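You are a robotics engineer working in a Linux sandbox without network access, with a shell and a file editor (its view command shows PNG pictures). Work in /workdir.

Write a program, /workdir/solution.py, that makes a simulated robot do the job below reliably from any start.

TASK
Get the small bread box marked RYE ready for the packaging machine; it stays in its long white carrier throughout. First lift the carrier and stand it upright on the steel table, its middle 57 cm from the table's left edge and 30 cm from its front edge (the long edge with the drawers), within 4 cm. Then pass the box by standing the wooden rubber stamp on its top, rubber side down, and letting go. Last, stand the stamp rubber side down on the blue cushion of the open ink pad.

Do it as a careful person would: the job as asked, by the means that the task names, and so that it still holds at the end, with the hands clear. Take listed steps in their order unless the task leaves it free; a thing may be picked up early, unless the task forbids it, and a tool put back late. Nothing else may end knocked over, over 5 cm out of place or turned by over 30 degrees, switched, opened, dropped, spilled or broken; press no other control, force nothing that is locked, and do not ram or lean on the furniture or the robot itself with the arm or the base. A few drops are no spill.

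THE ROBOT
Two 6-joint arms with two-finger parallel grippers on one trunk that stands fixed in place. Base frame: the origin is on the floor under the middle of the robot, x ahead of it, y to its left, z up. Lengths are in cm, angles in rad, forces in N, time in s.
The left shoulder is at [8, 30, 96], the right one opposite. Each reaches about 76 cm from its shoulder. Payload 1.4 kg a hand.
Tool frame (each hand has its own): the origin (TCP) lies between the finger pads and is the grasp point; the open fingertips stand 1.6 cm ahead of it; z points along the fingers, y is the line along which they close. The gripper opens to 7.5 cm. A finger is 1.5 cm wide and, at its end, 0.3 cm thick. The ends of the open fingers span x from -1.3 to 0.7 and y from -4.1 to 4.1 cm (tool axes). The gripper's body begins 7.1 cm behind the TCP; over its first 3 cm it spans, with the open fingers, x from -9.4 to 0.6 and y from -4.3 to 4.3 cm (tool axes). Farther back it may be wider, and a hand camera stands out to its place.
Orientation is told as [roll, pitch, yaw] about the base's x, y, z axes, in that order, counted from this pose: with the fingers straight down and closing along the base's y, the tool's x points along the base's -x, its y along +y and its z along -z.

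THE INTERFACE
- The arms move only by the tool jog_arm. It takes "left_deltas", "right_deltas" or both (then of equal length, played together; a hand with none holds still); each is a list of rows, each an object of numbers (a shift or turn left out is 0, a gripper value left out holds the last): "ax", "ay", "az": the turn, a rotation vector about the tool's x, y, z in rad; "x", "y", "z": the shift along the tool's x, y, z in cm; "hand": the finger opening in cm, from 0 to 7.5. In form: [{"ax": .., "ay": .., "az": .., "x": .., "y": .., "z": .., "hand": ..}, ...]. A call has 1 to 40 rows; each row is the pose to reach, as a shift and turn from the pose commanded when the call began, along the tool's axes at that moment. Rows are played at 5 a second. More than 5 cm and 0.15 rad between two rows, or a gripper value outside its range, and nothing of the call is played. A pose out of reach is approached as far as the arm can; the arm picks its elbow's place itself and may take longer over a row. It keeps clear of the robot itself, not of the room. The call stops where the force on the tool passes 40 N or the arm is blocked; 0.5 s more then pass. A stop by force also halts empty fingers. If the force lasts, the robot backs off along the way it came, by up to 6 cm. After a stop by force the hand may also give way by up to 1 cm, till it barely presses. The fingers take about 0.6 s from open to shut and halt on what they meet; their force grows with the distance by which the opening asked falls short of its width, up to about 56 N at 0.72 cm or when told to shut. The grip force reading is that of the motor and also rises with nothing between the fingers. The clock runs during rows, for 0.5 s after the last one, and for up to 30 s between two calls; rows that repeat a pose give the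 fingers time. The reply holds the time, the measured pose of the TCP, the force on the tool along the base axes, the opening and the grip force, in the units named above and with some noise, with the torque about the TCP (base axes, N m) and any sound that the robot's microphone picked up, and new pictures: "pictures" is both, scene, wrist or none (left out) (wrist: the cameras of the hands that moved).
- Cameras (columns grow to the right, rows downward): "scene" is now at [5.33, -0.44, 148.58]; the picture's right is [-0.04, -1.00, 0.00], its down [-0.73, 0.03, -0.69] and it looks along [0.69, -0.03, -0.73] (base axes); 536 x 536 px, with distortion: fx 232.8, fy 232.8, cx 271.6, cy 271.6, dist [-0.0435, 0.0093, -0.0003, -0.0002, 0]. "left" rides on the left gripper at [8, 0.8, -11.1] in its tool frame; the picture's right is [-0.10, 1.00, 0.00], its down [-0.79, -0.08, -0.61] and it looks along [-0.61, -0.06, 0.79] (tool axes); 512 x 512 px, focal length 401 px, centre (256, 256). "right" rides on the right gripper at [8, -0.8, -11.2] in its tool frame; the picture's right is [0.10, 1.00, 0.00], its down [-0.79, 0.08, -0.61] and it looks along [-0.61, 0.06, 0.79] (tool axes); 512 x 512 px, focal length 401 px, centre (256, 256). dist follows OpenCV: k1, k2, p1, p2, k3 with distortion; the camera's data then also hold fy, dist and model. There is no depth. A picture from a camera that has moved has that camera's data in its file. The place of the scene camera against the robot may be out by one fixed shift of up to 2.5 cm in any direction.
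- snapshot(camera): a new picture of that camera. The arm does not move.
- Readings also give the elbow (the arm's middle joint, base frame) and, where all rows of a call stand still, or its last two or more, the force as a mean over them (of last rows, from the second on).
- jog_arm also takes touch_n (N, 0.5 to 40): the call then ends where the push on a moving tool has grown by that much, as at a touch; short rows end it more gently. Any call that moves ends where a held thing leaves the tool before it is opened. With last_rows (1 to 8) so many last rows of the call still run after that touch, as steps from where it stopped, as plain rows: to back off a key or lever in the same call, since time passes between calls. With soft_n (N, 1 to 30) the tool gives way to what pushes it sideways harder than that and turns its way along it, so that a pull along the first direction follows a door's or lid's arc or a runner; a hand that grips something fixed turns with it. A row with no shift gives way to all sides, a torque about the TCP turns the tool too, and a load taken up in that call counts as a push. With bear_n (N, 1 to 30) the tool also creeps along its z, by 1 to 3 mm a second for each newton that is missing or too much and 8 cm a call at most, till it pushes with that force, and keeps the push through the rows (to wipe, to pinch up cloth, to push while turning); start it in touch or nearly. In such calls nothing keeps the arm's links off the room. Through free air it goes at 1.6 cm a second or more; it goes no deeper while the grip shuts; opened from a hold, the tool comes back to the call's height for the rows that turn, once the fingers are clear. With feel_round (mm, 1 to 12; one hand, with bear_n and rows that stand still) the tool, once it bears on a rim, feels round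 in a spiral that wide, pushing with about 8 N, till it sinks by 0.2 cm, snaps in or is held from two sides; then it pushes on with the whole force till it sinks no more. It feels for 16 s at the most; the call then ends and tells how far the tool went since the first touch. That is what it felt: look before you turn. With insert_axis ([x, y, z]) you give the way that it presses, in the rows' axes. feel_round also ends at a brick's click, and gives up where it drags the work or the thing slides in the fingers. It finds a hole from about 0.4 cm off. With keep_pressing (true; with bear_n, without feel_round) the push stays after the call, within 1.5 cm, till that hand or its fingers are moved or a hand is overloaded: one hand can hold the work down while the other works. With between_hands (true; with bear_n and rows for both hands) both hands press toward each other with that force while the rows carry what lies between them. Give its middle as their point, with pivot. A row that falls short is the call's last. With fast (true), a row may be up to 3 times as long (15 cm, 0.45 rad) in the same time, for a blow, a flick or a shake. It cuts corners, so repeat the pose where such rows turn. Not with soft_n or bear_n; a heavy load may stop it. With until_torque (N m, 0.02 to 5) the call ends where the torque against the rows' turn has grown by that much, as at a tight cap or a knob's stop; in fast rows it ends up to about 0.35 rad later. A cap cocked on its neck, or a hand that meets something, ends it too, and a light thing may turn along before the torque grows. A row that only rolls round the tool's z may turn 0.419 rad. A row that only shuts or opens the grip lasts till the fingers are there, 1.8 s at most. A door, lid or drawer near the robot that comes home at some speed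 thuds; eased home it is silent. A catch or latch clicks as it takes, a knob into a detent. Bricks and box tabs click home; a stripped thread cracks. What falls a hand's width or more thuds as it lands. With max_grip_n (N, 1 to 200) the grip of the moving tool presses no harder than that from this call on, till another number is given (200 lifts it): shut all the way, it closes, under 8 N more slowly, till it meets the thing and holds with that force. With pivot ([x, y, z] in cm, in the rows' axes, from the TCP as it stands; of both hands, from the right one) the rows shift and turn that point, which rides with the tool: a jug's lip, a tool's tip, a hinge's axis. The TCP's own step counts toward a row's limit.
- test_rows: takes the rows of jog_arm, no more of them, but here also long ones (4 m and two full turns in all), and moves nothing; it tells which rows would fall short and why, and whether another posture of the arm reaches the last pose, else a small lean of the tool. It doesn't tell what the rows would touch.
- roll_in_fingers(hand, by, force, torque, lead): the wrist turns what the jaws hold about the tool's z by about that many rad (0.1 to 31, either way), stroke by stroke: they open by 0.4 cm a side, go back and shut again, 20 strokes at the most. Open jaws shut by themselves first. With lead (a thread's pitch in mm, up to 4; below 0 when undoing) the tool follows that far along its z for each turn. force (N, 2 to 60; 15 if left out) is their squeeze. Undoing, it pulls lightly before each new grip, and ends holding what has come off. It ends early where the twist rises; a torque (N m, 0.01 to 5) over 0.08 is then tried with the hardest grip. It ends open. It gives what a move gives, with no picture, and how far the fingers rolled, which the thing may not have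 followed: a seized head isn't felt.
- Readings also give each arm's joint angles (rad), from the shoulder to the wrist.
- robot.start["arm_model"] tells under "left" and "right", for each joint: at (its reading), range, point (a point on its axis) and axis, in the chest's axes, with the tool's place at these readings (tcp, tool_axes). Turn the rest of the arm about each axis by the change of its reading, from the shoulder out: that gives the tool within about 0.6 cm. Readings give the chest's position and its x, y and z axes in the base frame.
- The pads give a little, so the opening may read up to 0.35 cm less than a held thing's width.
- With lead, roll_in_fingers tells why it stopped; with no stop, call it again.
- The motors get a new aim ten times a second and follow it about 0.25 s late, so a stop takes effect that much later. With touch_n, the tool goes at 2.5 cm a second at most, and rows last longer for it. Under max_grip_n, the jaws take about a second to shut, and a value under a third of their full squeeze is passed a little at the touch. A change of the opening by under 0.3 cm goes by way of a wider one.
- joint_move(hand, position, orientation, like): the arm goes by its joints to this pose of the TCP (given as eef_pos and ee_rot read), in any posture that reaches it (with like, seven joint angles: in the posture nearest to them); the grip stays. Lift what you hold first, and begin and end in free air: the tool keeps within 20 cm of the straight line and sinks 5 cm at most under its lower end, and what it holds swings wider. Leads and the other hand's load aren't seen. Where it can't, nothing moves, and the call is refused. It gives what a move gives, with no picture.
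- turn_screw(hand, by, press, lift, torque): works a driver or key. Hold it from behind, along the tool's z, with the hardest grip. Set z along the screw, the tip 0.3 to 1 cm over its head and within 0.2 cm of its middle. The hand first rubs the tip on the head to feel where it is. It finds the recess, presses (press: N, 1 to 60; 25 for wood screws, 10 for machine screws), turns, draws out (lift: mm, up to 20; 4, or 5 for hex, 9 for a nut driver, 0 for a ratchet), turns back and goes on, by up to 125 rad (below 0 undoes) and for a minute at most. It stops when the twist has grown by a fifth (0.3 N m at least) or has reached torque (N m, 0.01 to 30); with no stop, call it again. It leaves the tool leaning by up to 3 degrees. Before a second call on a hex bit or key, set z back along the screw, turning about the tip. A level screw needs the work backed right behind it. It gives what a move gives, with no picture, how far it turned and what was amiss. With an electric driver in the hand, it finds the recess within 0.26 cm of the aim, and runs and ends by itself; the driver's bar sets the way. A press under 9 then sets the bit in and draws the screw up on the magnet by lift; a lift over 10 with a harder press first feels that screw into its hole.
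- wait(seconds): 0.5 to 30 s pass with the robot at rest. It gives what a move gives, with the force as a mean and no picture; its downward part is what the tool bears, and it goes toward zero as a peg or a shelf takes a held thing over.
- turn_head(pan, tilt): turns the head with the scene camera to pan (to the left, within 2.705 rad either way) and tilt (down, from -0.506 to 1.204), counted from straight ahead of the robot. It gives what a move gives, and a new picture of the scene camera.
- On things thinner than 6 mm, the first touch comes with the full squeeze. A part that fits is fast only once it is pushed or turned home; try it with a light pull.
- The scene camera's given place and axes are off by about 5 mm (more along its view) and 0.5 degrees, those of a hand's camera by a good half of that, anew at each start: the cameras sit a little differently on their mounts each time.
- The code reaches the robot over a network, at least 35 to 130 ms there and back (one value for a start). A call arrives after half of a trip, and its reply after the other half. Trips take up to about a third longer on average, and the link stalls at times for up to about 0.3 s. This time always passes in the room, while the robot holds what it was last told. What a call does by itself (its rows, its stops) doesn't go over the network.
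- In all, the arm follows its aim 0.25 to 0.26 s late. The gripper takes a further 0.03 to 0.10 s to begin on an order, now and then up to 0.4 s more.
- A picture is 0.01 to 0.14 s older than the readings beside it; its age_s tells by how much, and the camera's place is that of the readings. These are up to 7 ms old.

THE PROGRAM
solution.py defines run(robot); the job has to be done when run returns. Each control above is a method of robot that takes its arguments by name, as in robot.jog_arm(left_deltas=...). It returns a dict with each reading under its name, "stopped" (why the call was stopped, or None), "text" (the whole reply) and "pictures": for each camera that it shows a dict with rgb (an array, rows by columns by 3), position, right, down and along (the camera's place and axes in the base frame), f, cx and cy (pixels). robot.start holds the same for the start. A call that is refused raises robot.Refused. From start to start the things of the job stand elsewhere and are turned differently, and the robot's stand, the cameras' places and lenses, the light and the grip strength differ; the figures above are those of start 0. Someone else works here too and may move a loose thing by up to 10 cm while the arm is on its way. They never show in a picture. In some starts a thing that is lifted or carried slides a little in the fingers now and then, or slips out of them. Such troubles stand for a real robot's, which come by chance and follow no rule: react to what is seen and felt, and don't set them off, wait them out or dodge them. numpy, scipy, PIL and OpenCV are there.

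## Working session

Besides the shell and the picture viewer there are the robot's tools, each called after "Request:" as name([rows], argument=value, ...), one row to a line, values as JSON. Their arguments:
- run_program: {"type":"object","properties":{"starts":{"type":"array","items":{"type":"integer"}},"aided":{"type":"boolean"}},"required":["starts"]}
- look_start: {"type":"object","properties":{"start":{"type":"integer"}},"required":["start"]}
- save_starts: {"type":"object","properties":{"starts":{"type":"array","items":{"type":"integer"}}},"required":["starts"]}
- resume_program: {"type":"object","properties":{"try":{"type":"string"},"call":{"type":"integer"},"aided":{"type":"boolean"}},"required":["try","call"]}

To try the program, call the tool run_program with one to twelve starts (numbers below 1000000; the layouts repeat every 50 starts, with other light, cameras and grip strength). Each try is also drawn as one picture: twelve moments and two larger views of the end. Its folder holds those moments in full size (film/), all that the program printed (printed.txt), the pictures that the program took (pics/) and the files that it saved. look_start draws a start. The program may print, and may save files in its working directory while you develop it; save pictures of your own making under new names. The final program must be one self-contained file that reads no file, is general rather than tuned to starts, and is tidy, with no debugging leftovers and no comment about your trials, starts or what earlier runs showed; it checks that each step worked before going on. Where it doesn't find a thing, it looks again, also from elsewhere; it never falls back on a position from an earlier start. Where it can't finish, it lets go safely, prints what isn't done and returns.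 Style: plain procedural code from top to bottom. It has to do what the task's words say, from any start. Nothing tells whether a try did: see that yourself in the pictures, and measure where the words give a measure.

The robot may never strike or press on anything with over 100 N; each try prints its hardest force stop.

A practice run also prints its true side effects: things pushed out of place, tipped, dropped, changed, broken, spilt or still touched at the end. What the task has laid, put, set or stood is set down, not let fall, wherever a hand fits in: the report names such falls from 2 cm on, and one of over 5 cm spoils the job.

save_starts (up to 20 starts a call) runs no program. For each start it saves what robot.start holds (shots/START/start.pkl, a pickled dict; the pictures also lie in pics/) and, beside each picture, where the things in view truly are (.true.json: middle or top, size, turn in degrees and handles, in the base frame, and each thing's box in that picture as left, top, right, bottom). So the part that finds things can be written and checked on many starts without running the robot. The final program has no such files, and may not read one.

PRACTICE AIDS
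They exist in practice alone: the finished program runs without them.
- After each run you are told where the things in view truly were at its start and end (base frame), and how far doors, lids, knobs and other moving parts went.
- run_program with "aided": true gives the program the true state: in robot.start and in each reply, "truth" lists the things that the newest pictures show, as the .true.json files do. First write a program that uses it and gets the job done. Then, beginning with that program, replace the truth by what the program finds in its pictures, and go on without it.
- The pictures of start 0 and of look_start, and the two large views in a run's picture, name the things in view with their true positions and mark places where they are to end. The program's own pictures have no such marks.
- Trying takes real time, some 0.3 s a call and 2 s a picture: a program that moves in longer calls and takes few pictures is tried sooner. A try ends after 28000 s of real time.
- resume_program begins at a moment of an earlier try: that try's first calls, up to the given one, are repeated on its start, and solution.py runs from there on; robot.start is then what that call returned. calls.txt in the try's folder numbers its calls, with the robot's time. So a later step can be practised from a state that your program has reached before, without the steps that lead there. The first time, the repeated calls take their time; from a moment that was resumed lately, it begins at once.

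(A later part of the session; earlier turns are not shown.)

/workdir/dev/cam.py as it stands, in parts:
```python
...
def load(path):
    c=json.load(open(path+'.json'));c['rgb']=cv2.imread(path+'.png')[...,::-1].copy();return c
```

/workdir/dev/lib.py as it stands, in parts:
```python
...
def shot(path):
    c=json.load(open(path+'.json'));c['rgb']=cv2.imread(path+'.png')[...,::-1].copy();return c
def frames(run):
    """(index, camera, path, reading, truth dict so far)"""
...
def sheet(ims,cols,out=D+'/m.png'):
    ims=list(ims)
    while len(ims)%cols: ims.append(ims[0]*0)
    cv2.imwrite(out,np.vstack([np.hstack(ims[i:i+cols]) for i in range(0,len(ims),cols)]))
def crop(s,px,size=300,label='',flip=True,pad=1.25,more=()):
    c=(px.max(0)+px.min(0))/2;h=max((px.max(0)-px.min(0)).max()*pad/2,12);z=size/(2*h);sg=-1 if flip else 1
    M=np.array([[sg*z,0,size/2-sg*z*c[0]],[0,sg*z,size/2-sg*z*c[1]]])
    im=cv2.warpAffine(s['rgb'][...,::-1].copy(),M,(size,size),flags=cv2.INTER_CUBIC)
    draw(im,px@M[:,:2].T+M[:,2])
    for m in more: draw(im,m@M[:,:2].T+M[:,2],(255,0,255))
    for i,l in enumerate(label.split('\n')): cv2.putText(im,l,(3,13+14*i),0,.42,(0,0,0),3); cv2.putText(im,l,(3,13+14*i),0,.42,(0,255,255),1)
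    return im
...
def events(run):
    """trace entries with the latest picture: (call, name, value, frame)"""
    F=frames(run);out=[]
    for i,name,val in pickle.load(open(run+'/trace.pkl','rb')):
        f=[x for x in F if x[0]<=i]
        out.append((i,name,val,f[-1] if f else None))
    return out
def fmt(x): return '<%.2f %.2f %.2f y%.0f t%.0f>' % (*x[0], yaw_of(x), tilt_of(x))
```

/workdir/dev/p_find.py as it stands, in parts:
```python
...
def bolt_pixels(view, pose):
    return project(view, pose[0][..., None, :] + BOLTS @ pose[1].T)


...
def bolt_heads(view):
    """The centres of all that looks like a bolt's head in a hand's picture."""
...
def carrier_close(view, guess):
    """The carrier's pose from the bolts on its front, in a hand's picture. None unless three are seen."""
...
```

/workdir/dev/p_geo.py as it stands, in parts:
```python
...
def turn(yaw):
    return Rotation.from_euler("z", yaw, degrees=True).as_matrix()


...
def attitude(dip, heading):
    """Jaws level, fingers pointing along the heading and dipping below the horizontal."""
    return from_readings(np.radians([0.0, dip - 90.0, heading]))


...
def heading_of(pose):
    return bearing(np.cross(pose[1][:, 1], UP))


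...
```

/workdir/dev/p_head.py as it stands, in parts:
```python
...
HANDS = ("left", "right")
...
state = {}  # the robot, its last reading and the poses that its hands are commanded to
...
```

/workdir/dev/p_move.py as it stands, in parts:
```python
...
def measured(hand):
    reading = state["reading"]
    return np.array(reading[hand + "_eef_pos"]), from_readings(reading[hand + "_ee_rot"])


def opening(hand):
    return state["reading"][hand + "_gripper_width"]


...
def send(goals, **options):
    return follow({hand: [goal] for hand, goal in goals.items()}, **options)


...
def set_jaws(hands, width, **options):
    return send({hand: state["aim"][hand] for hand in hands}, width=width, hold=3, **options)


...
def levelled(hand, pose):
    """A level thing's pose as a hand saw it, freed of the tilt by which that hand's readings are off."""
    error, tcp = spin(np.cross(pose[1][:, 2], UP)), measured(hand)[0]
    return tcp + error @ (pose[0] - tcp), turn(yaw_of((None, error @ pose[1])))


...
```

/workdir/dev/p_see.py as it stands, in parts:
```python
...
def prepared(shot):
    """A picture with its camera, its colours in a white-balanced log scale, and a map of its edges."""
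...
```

```bash
cd /workdir/dev; cat > t_close.py <<'E'
from lib import *
import lib
ims=[];tot=0
for run in map(rundir,sys.argv[1:]):
    F=frames(run);E=events(run)
    lids={i for i,n,v,f in E if n=='carrier close'}
    first=[i for i,n,v,f in E if n=='carrier by hands'][0]
    for i,cam,p,r,T,now in F:
        if cam!='scene' and (0<i<=min(first,8) or i in lids):
            c=T['walled loaf carrier'];g=(np.r_[c['centre'][:2],86]+[1,-1,0],turn(c['yaw']))
            s=shot(p);v=prepared(s);state['reading']=r
            H=bolt_heads(v);c2=carrier_close(v,g)
            gaps=np.linalg.norm(bolt_pixels(v,c2)[:,None]-H,axis=-1).min(1) if c2 else []
            if c2 is None or (gaps<3).sum()<4 or os.environ.get('ALL'):
                print(run[-12:],i,cam,len(H),c2 and fmt(levelled(cam,c2)),np.round(gaps,1),c['centre'])
                ims.append(crop(s,np.array([[0,0],[511,511.]]),400,'%s %d %s'%(run[-12:],i,cam),pad=1,more=[H]+([H+[1,0]] if len(H) else [])))
            tot+=1
print(tot);sheet(ims[:8],min(4,len(ims)))
E
python3 t_close.py ../runs/011_* ../runs/010_*; sed -n '/#2[0-9] /,/#5[0-2] /p' ../runs/011_start1/log.txt | grep -v snapshot | cut -c1-120 | sed -n 8,62p; grep -B6 -A3 TEXT ../runs/011_start1/log.txt | cut -c1-120
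```

```text
/011_start12 7 left 19 <50.71 2.22 84.44 y-1 t0> [  0.   95.4   0.    0.  140.  223.8 288.7 336.8] [49.5, 0.7, 92.9]
/011_start12 8 right 18 None [] [49.5, 0.7, 92.9]
/011_start13 7 left 14 None [] [50.4, -25.1, 92.9]
/011_start13 8 right 15 <50.56 -24.53 85.70 y1 t0> [4.179e+02 4.583e+02 2.217e+02 2.391e+02 1.000e-01 1.000e-01 0.000e+00
 1.035e+02] [50.4, -25.1, 92.9]
s/011_start7 7 left 14 None [] [44.4, -15.1, 92.9]
s/011_start7 8 right 16 None [] [44.4, -15.1, 92.9]
s/011_start7 53 right 19 <66.23 -15.62 84.09 y1 t0> [1.370e+02 1.699e+02 1.000e-01 1.000e-01 0.000e+00 9.420e+01 1.960e+02
 2.533e+02] [65.9, -15.8, 92.9]
s/011_start8 7 left 13 <49.64 -5.03 85.24 y-1 t0> [0.000e+00 9.910e+01 1.000e-01 1.000e-01 1.613e+02 2.274e+02 3.291e+02
 3.714e+02] [49.5, -5.4, 92.9]
s/011_start8 8 right 18 <49.66 -5.09 85.27 y1 t0> [450.1 453.2 232.9 234.4   0.    0.    0.  101.4] [49.5, -5.4, 92.9]
s/011_start8 27 right 17 <66.41 -13.81 85.16 y2 t0> [1.380e+02 1.402e+02 1.000e-01 1.000e-01 0.000e+00 9.780e+01 1.712e+02
 2.662e+02] [65.9, -14.6, 92.9]
s/010_start0 7 left 21 <54.26 -15.62 85.84 y-3 t0> [1.000e-01 1.067e+02 3.000e-01 3.000e-01 1.958e+02 2.533e+02 4.210e+02
 4.493e+02] [54.5, -15.4, 92.9]
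s/010_start4 8 right 20 <49.61 -4.15 85.07 y3 t0> [3.798e+02 4.079e+02 1.490e+02 2.046e+02 1.000e-01 1.000e-01 0.000e+00
 4.260e+01] [49.5, -4.2, 92.9]
48
#23 r [68.6, -34.0, 106.0] dip 8 hd 9 q 1.49 Fz 1 w 7.45 t 43
#24 l [28.1, 48.3, 108.8] dip 33 hd 25 q 2.06 Fz -4 w 7.48 t 47
#24 r [28.0, -48.1, 109.4] dip 35 hd -25 q 2.01 Fz -5 w 7.45 t 47
#25 turn_head [0.08, 0.87]
>> survey {carrier: <78.4 -13.6 86.0 y9 t0>, lid: <79.0 -13.2 97.5 y8 t0>, cushion: <72.0 24.6 87.4 y-2 t0>, boxes: (<85
>> stamp plan (right, lid, [77.63, -13.51, 97.5], 4, 30, 10, 28.89)
#26 r [62.8, -16.4, 102.3] dip 36 hd 9 q 1.17 Fz -4 w 7.45 t 57
>> carrier close <79.6 -13.9 87.3 y11 t4>
#28 r [45.9, 15.1, 99.2] dip 39 hd 30 q 0.97 Fz -1 w 7.45 t 60
>> stamp first (<56.6 21.2 87.4 y17 t3>, 0.84)
#30 r [53.4, 19.8, 95.4] dip 3 hd 30 q 1.34 Fz 3 w 7.45 t 63
>> stamp near (<56.1 20.3 87.9 y14 t4>, 0.82)
#32 r [56.2, 20.8, 93.9] dip 2 hd 30 q 1.14 Fz 2 w 7.45 t 66
>> stamp near (<55.9 20.6 88.0 y14 t4>, 0.62)
#34 r [56.3, 20.8, 94.0] dip 3 hd 30 q 1.13 Fz 1 w 2.75 t 70
      = rubber stamp [55.2, 19.9, 89.9] y-167.0 t1
#35 r [56.2, 20.8, 94.2] dip 5 hd 30 q 1.11 Fz -4 w 2.75 t 71
      = rubber stamp [55.0, 19.7, 90.0] y-167.0 t2
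>> stamp held (<55.6 20.0 88.2 y12 t1>, 0.65)
#37 r [77.8, -12.8, 108.4] dip 3 hd 10 q 0.43 Fz -0 w 2.58 t 77
      = rubber stamp [76.2, -12.8, 103.2] y172.0 t7
>> stamp held (<76.2 -13.1 101.5 y-11 t2>, 0.66)
#39 r [78.0, -12.9, 107.0] dip 5 hd 10 q 0.41 Fz -0 w 2.58 t 78
      = rubber stamp [76.3, -13.0, 102.9] y172.0 t7
#40 r [78.1, -13.1, 107.0] dip 4 hd 10 q 0.42 Fz -1 w 2.58 t 80
      = rubber stamp [76.4, -13.1, 103.0] y172.0 t7
#41 r [78.5, -13.0, 106.2] dip 4 hd 10 q 0.41 Fz -1 w 2.58 t 81
      = rubber stamp [76.8, -13.0, 102.2] y172.0 t7
#42 r [78.8, -12.8, 105.7] dip 3 hd 10 q 0.39 Fz -0 w 2.58 t 82
      = rubber stamp [77.1, -13.0, 101.7] y172.0 t6
#43 r [79.1, -12.8, 105.6] dip 2 hd 10 q 0.41 Fz 0 w 2.58 t 83
      = rubber stamp [77.5, -12.9, 101.6] y172.0 t6
>> lowered None
#44 r [79.1, -12.8, 106.0] dip 2 hd 10 q 0.35 Fz -1 w 2.58 t 84
      = rubber stamp [77.5, -12.8, 101.8] y172.0 t7
#45 r [79.1, -12.8, 106.0] dip 1 hd 10 q 0.38 Fz -1 w 7.45 t 86
      = rubber stamp [77.5, -12.4, 101.4] y172.0 t0
#46 r [68.4, -15.0, 106.9] dip 31 hd 10 q 0.45 Fz -5 w 7.45 t 88
>> stamp put (<78.9 -12.5 98.9 y-5 t5>, 0.81)
#48 r [28.2, -48.4, 109.7] dip 35 hd -25 q 1.99 Fz -2 w 7.45 t 94
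#49 turn_head [0.08, 0.87]
>> survey {carrier: <78.4 -13.6 86.0 y9 t0>, lid: <79.0 -13.2 97.5 y8 t0>, cushion: <72.0 24.6 87.4 y-2 t0>, boxes: (<86
>> stamp plan (right, table, [56.79, 3.87, 86.0], 4, 10, 10, 16.73)
#50 r [61.7, -16.2, 109.7] dip 40 hd 10 q 0.39 Fz 2 w 7.45 t 102
#17 l [71.8, 4.9, 102.4] dip 13 hd 8 q 0.58 Fz -8 w 0.78 t 35
#17 r [79.5, -32.0, 102.4] dip 9 hd 9 q 0.61 Fz -9 w 0.78 t 35
      = walled loaf carrier [77.7, -13.6, 96.3] y8.0 t1
>> carry None
#18 l [72.0, 4.7, 98.8] dip 15 hd 8 q 0.56 Fz -1 w 0.78 t 36
#18 r [80.0, -32.2, 99.1] dip 11 hd 9 q 0.58 Fz -1 w 0.78 t 36
   TEXT stopped in row 2 (right hand): the arm was blocked; the commanded pose is now the measured one
      = walled loaf carrier [77.9, -13.8, 93.0] y9.0 t1
>> carry None
#19 l [72.2, 4.6, 98.7] dip 14 hd 8 q 0.61 Fz 2 w 0.78 t 38
```

View /workdir/dev/m.png

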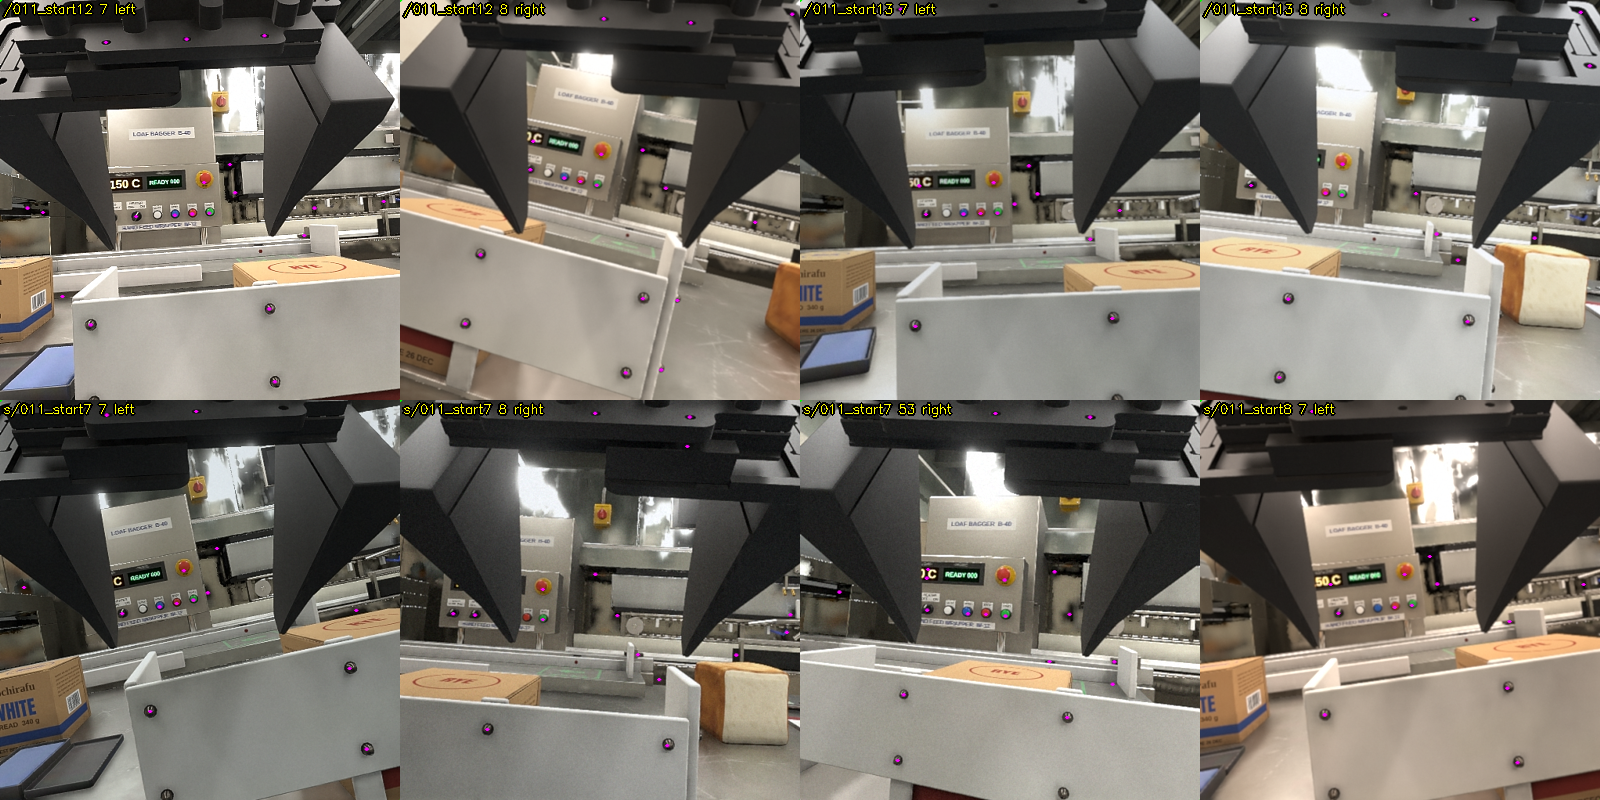

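```bash
cd /workdir/dev; cat > scan.py <<'E'
from lib import *
for run in map(rundir,sys.argv[1:]):
    L=pickle.load(open(run+'/log.pkl','rb'));T={};out=[];last=None;wid={}
    for i,(name,r,pics,aim) in enumerate(L):
        if 'left_eef_pos' in r:
            prev,last=last,r
            if r.get('stopped'): out.append('#%d STOP %s'%(i,str(r['stopped'])[:60]))
            for h in HANDS:
                if prev and .3<prev[h+'_gripper_width']<4 and abs(r[h+'_gripper_width']-prev[h+'_gripper_width'])>.12 and r[h+'_gripper_width']<4: out.append('#%d %s w %.2f>%.2f'%(i,h[0],prev[h+'_gripper_width'],r[h+'_gripper_width']))
            for l in r['text'].split('\n'):
                if 'sound' in l or 'heard' in l or 'thud' in l: out.append('#%d %s'%(i,l[:60]))
        for t in r.get('truth',[]):
            k=t['name']+('T' if 'top' in t else '');p=np.array(t.get('centre') or t['top'])
            holding=any(x and x[h+'_gripper_width']<4 for h in HANDS for x in (last,prev if i else last))
            if k in T and k not in('small rye bread box','ink pad'):
                d=np.linalg.norm(p-T[k][0])
                if d>.8 and not (holding and k in('rubber stamp','walled loaf carrier')) and not T[k][1]: out.append('#%d-%d %s moved %s'%(T[k][2],i,k,(p-T[k][0]).round(1)))
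                if (t.get('tilt') or 0)>8: out.append('#%d %s tilt %s'%(i,k,t['tilt']))
            T[k]=[p,holding,i]
        if any(last[h+'_gripper_width']<4 for h in HANDS):
            for k in ('rubber stamp','walled loaf carrier'):
                if k in T: T[k][1]=True
    print(run[-12:],len(L),'; '.join(out)[:600])
E
python3 scan.py ../runs/009_* ../runs/010_* ../runs/011_*; grep -E ">>|TEXT" ../runs/011_start7/log.txt | head -32 | cut -c1-140
```

```text
s/009_start3 135 
s/010_start0 126 
s/010_start1 82 #68 r w 2.81>3.04; #69 r w 3.04>2.87
s/010_start2 99 
s/010_start4 105 
s/010_start5 94 
s/010_start6 70 
s/011_start1 62 #18 STOP stopped in row 2 (right hand): the arm was blocked; the comm; #37 r w 2.75>2.58
/011_start10 96 #34 r w 2.92>3.09; #36 r w 3.09>2.92
/011_start11 88 
/011_start12 141 
/011_start13 78 
/011_start14 91 
/011_start15 103 
s/011_start7 126 
s/011_start8 105 
s/011_start9 117 #12 l w 0.79>0.99; #13 l w 0.99>0.77; #13 r w 0.79>1.01; #14 r w 1.01>0.75
>> survey {carrier: <44.9 -15.5 86.0 y-0 t0>, lid: <45.3 -15.2 97.5 y1 t0>, cushion: <58.7 22.2 87.4 y174 t0>, boxes: (<73.0 26.3 86.0 y-1 t
>> carrier by hands {left: <42.9 -16.6 86.6 y-1 t0>, right: <44.3 -15.0 84.1 y1 t0>}
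>> carry plan (<65.7 -15.4 86.0 y0 t0>, {left: <-2.0 19.0 10.4 y180 t120>, right: <-1.9 -18.6 10.7 y180 t120>})
>> carry None
>> carry None
>> carry None
>> carry None
>> carry None
>> carry None
>> carry None
>> survey {carrier: <66.2 -17.5 86.0 y0 t0>, lid: <66.7 -17.2 97.5 y0 t0>, cushion: <57.7 21.5 87.4 y174 t0>, boxes: (<72.0 25.5 86.0 y-1 t0
>> carrier by hands {left: <65.4 -17.9 87.3 y-2 t0>, right: <66.0 -16.0 84.2 y2 t0>}
>> carry plan (<65.3 -14.9 86.0 y0 t0>, {left: <-2.0 19.0 10.4 y180 t120>, right: <-1.9 -18.6 10.7 y180 t120>})
>> carry None
>> carry None
>> carry None
>> carry None
>> survey {carrier: <65.4 -16.3 86.0 y-1 t0>, lid: <66.0 -15.9 97.5 y-3 t0>, cushion: <57.4 22.0 87.4 y174 t0>, boxes: (<71.6 26.0 86.0 y-1 
>> stamp plan (right, lid, [65.97, -15.87, 97.5], 30, 40, 10, 10.96)
>> carrier close <65.4 -15.9 83.4 y1 t3>
>> stamp first (<41.0 19.5 84.3 y-173 t3>, 0.88)
>> stamp near (<41.2 20.0 84.7 y-173 t1>, 0.86)
>> stamp near (<41.5 20.3 84.9 y-175 t5>, 0.77)
>> stamp near (<41.3 20.3 84.9 y-178 t1>, 0.79)
>> stamp held (<41.2 20.2 85.5 y-177 t5>, 0.71)
>> stamp held (<66.3 -14.9 98.4 y153 t2>, 0.78)
>> lowered None
>> stamp put (<66.9 -14.8 95.4 y156 t2>, 0.83)
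>> survey {carrier: <65.4 -16.3 86.0 y-1 t0>, lid: <65.9 -15.8 97.5 y-4 t0>, cushion: <57.4 22.0 87.4 y174 t0>, boxes: (<71.6 26.0 86.0 y-1 
>> stamp plan (right, table, [41.34, -14.01, 86.0], 30, 20, 20, 7.11)
>> stamp first (<66.4 -14.8 95.0 y157 t2>, 0.87)
>> stamp near (<66.9 -14.8 95.6 y153 t2>, 0.84)
```

```bash
cd /workdir; sed -n '/^#11 l/,/^#20 l/p' runs/011_start9/log.txt | grep -v ">>" | cut -c1-110; sed -n '/^#33 /,/^#40 /p' runs/011_start10/log.txt | cut -c1-110; sed -n '/^#1[5-9] l/,/^#2[6] l/p' runs/011_start7/log.txt | grep -v ">>" | cut -c1-110 | head -36
```

```text
#11 l [43.4, 13.4, 95.7] dip 33 hd 2 q 2.21 Fz 1 w 0.79 t 26
#11 r [43.7, -24.0, 96.1] dip 30 hd 1 q 2.43 Fz 3 w 0.81 t 26
      = walled loaf carrier [44.9, -5.4, 92.9] y0.0 t0
#12 l [44.2, 12.8, 99.5] dip 30 hd 1 q 2.14 Fz -4 w 0.99 t 28
#12 r [43.6, -24.5, 97.2] dip 30 hd 1 q 2.38 Fz -11 w 0.79 t 28
      = walled loaf carrier [44.5, -6.2, 93.4] y0.0 t1
#13 l [43.9, 12.8, 99.6] dip 31 hd 1 q 2.12 Fz -4 w 0.77 t 29
#13 r [44.3, -24.3, 100.5] dip 28 hd -0 q 2.29 Fz -5 w 1.01 t 29
      = walled loaf carrier [44.1, -6.0, 92.9] y0.0 t0
#14 l [48.8, 13.3, 99.6] dip 32 hd 1 q 1.96 Fz -5 w 0.75 t 30
#14 r [49.2, -24.1, 101.2] dip 27 hd -0 q 2.14 Fz -7 w 0.75 t 30
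      = walled loaf carrier [49.0, -5.6, 92.9] y0.0 t0
#15 l [54.3, 13.2, 99.6] dip 31 hd 2 q 1.76 Fz -5 w 0.75 t 32
#15 r [54.7, -24.2, 101.2] dip 26 hd -0 q 1.94 Fz -1 w 0.75 t 32
      = walled loaf carrier [54.4, -5.8, 92.9] y0.0 t0
#16 l [59.5, 13.2, 99.7] dip 31 hd 2 q 1.51 Fz -5 w 0.75 t 33
#16 r [60.3, -24.2, 101.2] dip 25 hd 0 q 1.72 Fz -3 w 0.75 t 33
      = walled loaf carrier [59.9, -5.7, 92.9] y1.0 t0
#17 l [64.9, 13.1, 99.8] dip 31 hd 2 q 1.18 Fz -8 w 0.75 t 34
#17 r [65.6, -24.2, 101.2] dip 25 hd -0 q 1.44 Fz -6 w 0.75 t 34
      = walled loaf carrier [65.2, -5.8, 92.9] y1.0 t0
#18 l [65.6, 13.0, 99.7] dip 28 hd 2 q 1.22 Fz 2 w 0.75 t 36
#18 r [66.3, -24.2, 101.2] dip 22 hd -0 q 1.46 Fz 2 w 0.75 t 36
      = walled loaf carrier [66.0, -5.8, 92.9] y0.0 t0
#19 l [66.8, 12.8, 99.3] dip 22 hd 1 q 1.32 Fz 6 w 0.75 t 38
#19 r [67.2, -24.2, 100.7] dip 16 hd -1 q 1.57 Fz 6 w 0.75 t 38
      = walled loaf carrier [67.2, -5.9, 92.9] y0.0 t0
#20 l [67.5, 13.0, 99.2] dip 17 hd 1 q 1.39 Fz 5 w 0.77 t 39
#33 r [40.6, 30.7, 93.2] dip 22 hd 40 q 0.83 Fz -0 w 2.92 t 72
      = rubber stamp [40.4, 30.0, 89.9] y-14.0 t0
#34 r [40.6, 30.6, 95.2] dip 23 hd 40 q 0.73 Fz -1 w 3.09 t 73
      = rubber stamp [40.4, 29.9, 91.9] y-14.0 t0
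#35 snapshot ['right']
>> stamp held (<40.2 30.7 89.3 y-17 t4>, 0.83)
#36 r [66.2, -9.4, 107.2] dip 23 hd 0 q 0.91 Fz 1 w 2.92 t 80
      = rubber stamp [65.8, -9.3, 104.8] y-54.0 t1
#37 snapshot ['right']
>> stamp held (<65.9 -9.0 101.3 y-56 t3>, 0.81)
#38 r [66.2, -9.3, 106.5] dip 23 hd 0 q 0.93 Fz 2 w 2.92 t 81
      = rubber stamp [65.9, -9.3, 104.1] y-54.0 t1
#39 r [66.4, -9.3, 105.5] dip 23 hd 0 q 0.97 Fz 2 w 2.92 t 82
      = rubber stamp [66.1, -9.3, 103.1] y-54.0 t1
#40 r [66.5, -9.4, 103.9] dip 23 hd 0 q 1.03 Fz 3 w 2.92 t 84
#17 l [41.1, 2.5, 100.0] dip 30 hd -1 q 1.89 Fz 0 w 7.50 t 29
#17 r [42.7, -33.7, 98.2] dip 30 hd 1 q 2.40 Fz 3 w 7.50 t 29
#18 l [41.5, 2.0, 97.8] dip 28 hd -0 q 1.98 Fz 4 w 7.50 t 30
#18 r [43.1, -33.8, 95.3] dip 28 hd 1 q 2.50 Fz 3 w 7.50 t 30
#19 l [41.8, 2.0, 97.6] dip 28 hd 1 q 1.98 Fz 2 w 0.87 t 32
#19 r [43.1, -34.0, 95.2] dip 28 hd 0 q 2.51 Fz 2 w 0.78 t 32
      = walled loaf carrier [44.5, -15.7, 92.9] y0.0 t0
#20 l [41.8, 1.6, 99.1] dip 29 hd -0 q 1.94 Fz -8 w 0.81 t 34
#20 r [42.9, -34.4, 96.5] dip 29 hd -1 q 2.46 Fz -9 w 0.78 t 34
      = walled loaf carrier [44.3, -16.3, 93.9] y-1.0 t1
#21 l [41.9, 1.6, 101.1] dip 29 hd -0 q 1.88 Fz -8 w 0.81 t 35
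#21 r [43.0, -34.4, 98.5] dip 29 hd -1 q 2.40 Fz -10 w 0.78 t 35
      = walled loaf carrier [44.3, -16.3, 95.9] y-1.0 t1
#22 l [47.0, 1.9, 101.8] dip 28 hd -1 q 1.73 Fz -7 w 0.78 t 36
#22 r [48.4, -34.3, 99.2] dip 29 hd -0 q 2.21 Fz -7 w 0.78 t 36
      = walled loaf carrier [49.5, -16.1, 96.3] y0.0 t2
#23 l [52.5, 2.0, 101.8] dip 28 hd -1 q 1.55 Fz -6 w 0.78 t 38
#23 r [53.8, -34.4, 98.9] dip 29 hd -0 q 2.02 Fz -6 w 0.78 t 38
      = walled loaf carrier [54.8, -16.2, 96.1] y0.0 t2
#24 l [58.2, 2.0, 102.1] dip 27 hd -1 q 1.28 Fz -5 w 0.78 t 40
#24 r [59.5, -34.4, 99.1] dip 28 hd -0 q 1.76 Fz -6 w 0.78 t 40
      = walled loaf carrier [60.5, -16.2, 96.2] y0.0 t1
#25 l [63.7, 2.1, 102.1] dip 27 hd -0 q 0.93 Fz -10 w 0.78 t 41
#25 r [65.2, -34.4, 99.3] dip 28 hd 0 q 1.46 Fz -6 w 0.78 t 41
      = walled loaf carrier [66.1, -16.3, 96.3] y0.0 t1
#26 l [63.8, 1.9, 99.5] dip 27 hd -1 q 1.01 Fz -2 w 0.78 t 42
```

```bash
cd /workdir; grep -B8 -A6 TEXT runs/011_start8/log.txt | cut -c1-130; grep -E "stamp held|stamp near|= rubber" runs/011_start9/log.txt | cut -c1-80 | awk '/held/{print prev; print} {prev=$0}' | head -20; python3 - <<'E'
import pickle
L=pickle.load(open('/workdir/runs/011_start1/log.pkl','rb'))
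import sys; sys.path.insert(0,'/workdir/dev')
for i in (52,54,55,56,57,37,39,40,41,42,43):
    r=L[i][1];print(i,r['right_joint angles'],r['right_eef_pos'],'aim',L[i+1][3]['right'][0].round(1))
for i in (16,17,18):
    r=L[i][1];print(i,r['right_joint angles'],r['right_eef_pos'],'aim',L[i+1][3]['right'][0].round(1))
E
```

```text
      = walled loaf carrier [49.5, -5.4, 92.9] y0.0 t0
      = rubber stamp [39.4, 24.2, 89.9] y49.0 t0
      = ink padT [56.2, 32.3, 87.4] y-85.0 tNone
      = small white bread box [77.0, 35.7, 91.5] y-92.0 t0
#1 l [49.4, 30.2, 92.9] dip 90 hd 0 q 0.69 Fz -2 w 7.49 t 1
#1 r [30.5, -30.0, 94.9] dip 89 hd 1 q 1.86 Fz -3 w 7.49 t 1
   TEXT left hand out of reach, approached as far as the arm can: row 3 (row 3: joint 4 at its end (1 is at the shoulder); short b
#2 l [49.4, 30.0, 110.0] dip 35 hd -0 q 1.62 Fz 4 w 7.49 t 4
#2 r [30.4, -30.1, 110.3] dip 35 hd -0 q 2.05 Fz 4 w 7.49 t 4
#3 l [28.0, 48.1, 110.2] dip 34 hd 25 q 1.99 Fz 3 w 7.49 t 6
#3 r [27.6, -47.9, 110.0] dip 35 hd -25 q 1.99 Fz -4 w 7.49 t 6
#4 turn_head [0.08, 0.87]
>> survey {carrier: <50.2 -5.3 86.0 y-0 t0>, lid: <50.7 -5.3 97.5 y-1 t0>, cushion: <57.3 32.4 87.4 y96 t0>, boxes: (<78.3 35.9 86
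      = rubber stamp [40.7, 23.8, 90.2] y-150.0 t2
>> stamp held (<41.9 24.5 86.8 y28 t2>, 0.76)
      = rubber stamp [64.3, -5.7, 103.7] y-171.0 t1
>> stamp held (<65.5 -5.6 99.8 y8 t3>, 0.76)
      = rubber stamp [64.8, -5.6, 105.8] y-171.0 t2
>> stamp held (<66.2 -5.5 101.9 y9 t2>, 0.76)
      = rubber stamp [40.0, -14.3, 92.8] y-161.0 t2
>> stamp held (<41.4 -13.8 88.6 y18 t4>, 0.76)
      = rubber stamp [40.9, -13.0, 90.7] y-162.0 t3
>> stamp held (<40.0 -13.5 87.3 y20 t4>, 0.85)
      = rubber stamp [58.7, 26.1, 94.2] y-84.0 t1
>> stamp held (<59.1 25.8 90.3 y98 t2>, 0.84)
52 [0.271, 0.904, 0.0, 0.925, -0.202, 1.665, 0.012] [75.45, -12.3, 106.19] aim [ 75.7 -12.1 105. ]
54 [0.262, 1.185, 0.0, 0.422, 0.0, 1.658, 0.01] [78.76, -11.97, 105.86] aim [ 78.9 -12.  103.8]
55 [0.258, 1.199, 0.0, 0.494, -0.03, 1.655, 0.01] [78.98, -12.16, 102.01] aim [ 78.9 -12.2 103.2]
56 [0.258, 1.183, 0.0, 0.398, 0.052, 1.656, 0.01] [78.54, -12.29, 105.74] aim [ 78.5 -12.3 105.6]
57 [0.258, 1.185, 0.0, 0.435, 0.033, 1.656, 0.01] [78.63, -12.23, 104.31] aim [ 78.6 -12.3 105. ]
37 [0.253, 1.119, 0.0, 0.433, 0.07, 1.651, 0.01] [77.8, -12.75, 108.41] aim [ 78.  -12.7 107.4]
39 [0.25, 1.143, 0.0, 0.414, 0.093, 1.648, 0.01] [78.0, -12.94, 107.01] aim [ 77.9 -13.  107.6]
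40 [0.246, 1.145, 0.0, 0.417, 0.082, 1.646, 0.01] [78.13, -13.08, 107.05] aim [ 78.3 -13.  106.6]
41 [0.246, 1.169, 0.0, 0.408, 0.058, 1.646, 0.01] [78.53, -12.98, 106.22] aim [ 78.6 -12.9 105.6]
42 [0.248, 1.189, 0.0, 0.393, 0.049, 1.646, 0.01] [78.77, -12.84, 105.72] aim [ 78.9 -12.7 104.6]
43 [0.248, 1.196, 0.0, 0.408, 0.002, 1.646, 0.01] [79.08, -12.76, 105.64] aim [ 79.2 -12.7 103.6]
16 [-0.082, 0.785, 0.0, 1.189, -0.246, 1.384, -0.105] [74.38, -33.03, 102.49] aim [ 75.2 -32.8 109.9]
17 [-0.068, 1.1, 0.0, 0.614, 0.014, 1.367, -0.106] [79.46, -32.03, 102.39] aim [ 79.8 -31.8 110.2]
18 [-0.066, 1.168, 0.0, 0.579, 0.017, 1.372, -0.122] [80.01, -32.21, 99.06] aim [ 80.  -32.2  99.1]
```

```bash
cd /workdir; grep -n -B3 -A3 "w 2\.9" runs/011_start14/log.txt | head -14 | cut -c1-110; grep -c . runs/011_start14/calls.txt; sed -n 30,40p runs/011_start14/calls.txt | cut -c1-100
cat > dev/exp.sh <<'E'
cd /workdir/dev; cat p_head.py p_geo.py p_see.py p_find.py p_move.py p_plan.py p_job.py p_dbg.py $1 > ../solution.py
E
cat > dev/x1.py <<'E'

def do_job():
    h='right'
    def st(tag):
        r=state['robot'].snapshot(camera=h)
        t=[x for x in r['truth'] if x['name']=='rubber stamp']
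        print(tag,'w',opening(h),'F',state['reading'][h+'_gripper_force'],[(x['centre'],x['tilt']) for x in t])
    st('start')
    p=measured(h);hd=heading_of(p)
    send({h:(p[0]+[-2,-8,7],attitude(70,hd))},step=2)
    st('tilted')
    for f in (12,8,5,3,2,1):
        set_jaws([h],0.0,max_grip_n=f);st(f)
    set_jaws([h],0.0,max_grip_n=45);st(45)
def park(hands=HANDS): pass
E
bash dev/exp.sh x1.py
```

```text
75-#31 r [46.9, 13.5, 93.8] dip 22 hd -0 q 1.26 Fz 0 w 7.46 t 67
76-#32 snapshot ['right']
77->> stamp near (<47.0 13.6 87.8 y150 t4>, 0.80)
78:#33 r [47.1, 13.7, 94.0] dip 21 hd -0 q 1.24 Fz -0 w 2.94 t 71
79-      = rubber stamp [47.7, 12.9, 89.9] y-33.0 t0
80:#34 r [47.1, 13.5, 95.4] dip 23 hd -0 q 1.17 Fz -1 w 2.94 t 72
81-      = rubber stamp [47.6, 12.7, 91.2] y-33.0 t2
82-#35 snapshot ['right']
83->> stamp held (<46.9 13.8 89.2 y145 t3>, 0.83)
84:#36 r [69.8, -14.5, 107.6] dip 23 hd 20 q 0.75 Fz -4 w 2.94 t 78
85-      = rubber stamp [69.6, -15.1, 103.6] y-13.0 t4
86-#37 snapshot ['right']
87->> stamp held (<69.5 -14.2 101.4 y167 t2>, 0.81)
88:#38 r [69.9, -14.4, 107.6] dip 23 hd 20 q 0.75 Fz 2 w 2.94 t 80
90
30 64.0 s snapshot
31 67.0 s jog_arm
32 67.2 s snapshot
33 70.7 s jog_arm
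34 71.9 s jog_arm
35 72.0 s snapshot
36 78.2 s jog_arm
37 78.4 s snapshot
38 79.9 s jog_arm
39 81.0 s jog_arm
40 82.0 s jog_arm
```

Request:
resume_program(try="runs/011_start14", call=34, aided=true)

```text
start 14: the program ran to its end; ended at 87 s after 17 calls; force stops 0; side effects: stamp tipped; stamp is still touched; picture: runs/012_start14/film.png
truly, at the start (base frame, cm): walled loaf carrier middle [54.5, -11.8, 92.9], turned 0.0 degrees; buffer table top [80.0, -29.0, 86.0], turned -90.0 degrees; rubber stamp middle [47.7, 12.4, 89.9], turned -29.0 degrees; small rye bread box middle [55.0, -11.7, 92.0], turned -90.0 degrees; ink pad top [63.7, 15.2, 87.4], turned 87.0 degrees; ink pad middle [60.1, 15.4, 86.8], turned 87.0 degrees; tool drawer middle [57.5, 6.0, 74.3], slid to 0.0 (shut 0.0, open 36.0); small white bread box middle [82.0, 29.3, 91.5], turned -92.0 degrees
truly, at the end (base frame, cm): walled loaf carrier middle [70.8, -14.9, 92.9], turned 0.0 degrees; buffer table top [80.0, -29.0, 86.0], turned -90.0 degrees; rubber stamp middle [39.9, 2.0, 99.9], turned -43.0 degrees; small rye bread box middle [71.3, -14.8, 92.0], turned -90.0 degrees; ink pad top [63.7, 15.2, 87.4], turned 87.0 degrees; ink pad middle [60.1, 15.4, 86.8], turned 87.0 degrees; tool drawer middle [57.5, 6.0, 74.3], slid to 0.0 (shut 0.0, open 36.0)
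truly, parts that move: tool drawer slides from 0 (shut) to 360 (open) mm: 0 at the start, 0 to 0 on the way, 0 at the end; supply drawer slides from 0 (shut) to 360 (open) mm: 0 at the start, 0 to 0 on the way, 0 at the end; feed pusher slides from 0 (shut) to 1280 (open) mm: 0 at the start, 0 to 0 on the way, 0 at the end
start w 2.94 F 42.9 [([47.6, 12.7, 91.2], 2)]
tilted w 2.94 F 42.4 [([40.1, 2.2, 100.1], 44)]
12 w 3.01 F 14.3 [([40.4, 2.5, 100.6], 43)]
8 w 3.04 F 7.2 [([40.2, 2.4, 100.1], 44)]
5 w 3.04 F 7.1 [([40.2, 2.4, 100.1], 44)]
3 w 3.04 F 7.6 [([40.2, 2.4, 100.1], 44)]
2 w 3.04 F 6.1 [([40.5, 2.6, 100.7], 43)]
1 w 3.04 F 5.7 [([40.5, 2.5, 100.9], 43)]
45 w 2.94 F 40.6 [([39.9, 2.0, 99.9], 45)]
Done.
```

```bash
cd /workdir; python3 - <<'E'
s=open('dev/x1.py').read()
s=s.replace("""    for f in (12,8,5,3,2,1):
        set_jaws([h],0.0,max_grip_n=f);st(f)
    set_jaws([h],0.0,max_grip_n=45);st(45)
""","""    for w in (2.9,3.0,3.05,3.1,3.15,3.2,3.25):
        set_jaws([h],w);st(w)
        set_jaws([h],0.0,max_grip_n=30)
        if opening(h)<1: break
    st('end')
""").replace("[-2,-8,7]","[2,-8,3]")
open('dev/x1.py','w').write(s)
E
bash dev/exp.sh x1.py
```

```text
(no output)
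```

Request:
resume_program(try="runs/011_start14", call=34, aided=true)

```text
start 14: the program ran to its end; ended at 82 s after 10 calls; force stops 0; side effects: stamp tipped; stamp on the floor; stamp was dropped, not set down; rubber stamp was let fall 89 cm into its place; picture: runs/013_start14/film.png
truly, at the start (base frame, cm): walled loaf carrier middle [54.5, -11.8, 92.9], turned 0.0 degrees; buffer table top [80.0, -29.0, 86.0], turned -90.0 degrees; rubber stamp middle [47.7, 12.4, 89.9], turned -29.0 degrees; small rye bread box middle [55.0, -11.7, 92.0], turned -90.0 degrees; ink pad top [63.7, 15.2, 87.4], turned 87.0 degrees; ink pad middle [60.1, 15.4, 86.8], turned 87.0 degrees; tool drawer middle [57.5, 6.0, 74.3], slid to 0.0 (shut 0.0, open 36.0); small white bread box middle [82.0, 29.3, 91.5], turned -92.0 degrees
truly, at the end (base frame, cm): walled loaf carrier middle [70.8, -14.9, 92.9], turned 0.0 degrees; buffer table top [80.0, -29.0, 86.0], turned -90.0 degrees; small rye bread box middle [71.3, -14.8, 92.0], turned -90.0 degrees; ink pad top [63.7, 15.2, 87.4], turned 87.0 degrees; ink pad middle [60.1, 15.4, 86.8], turned 87.0 degrees; tool drawer middle [57.5, 6.0, 74.3], slid to -0.0 (shut 0.0, open 36.0)
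truly, parts that move: tool drawer slides from 0 (shut) to 360 (open) mm: 0 at the start, 0 to 0 on the way, -0 at the end
start w 2.94 F 42.9 [([47.6, 12.7, 91.2], 2)]
tilted w 2.94 F 42.5 [([43.4, 1.8, 95.6], 47)]
2.9 w 3.01 F 9.5 [([43.0, 1.6, 96.4], 47)]
3.0 w 2.98 F 0.1 []
end w 0.0 F 38.8 []
Done.
```

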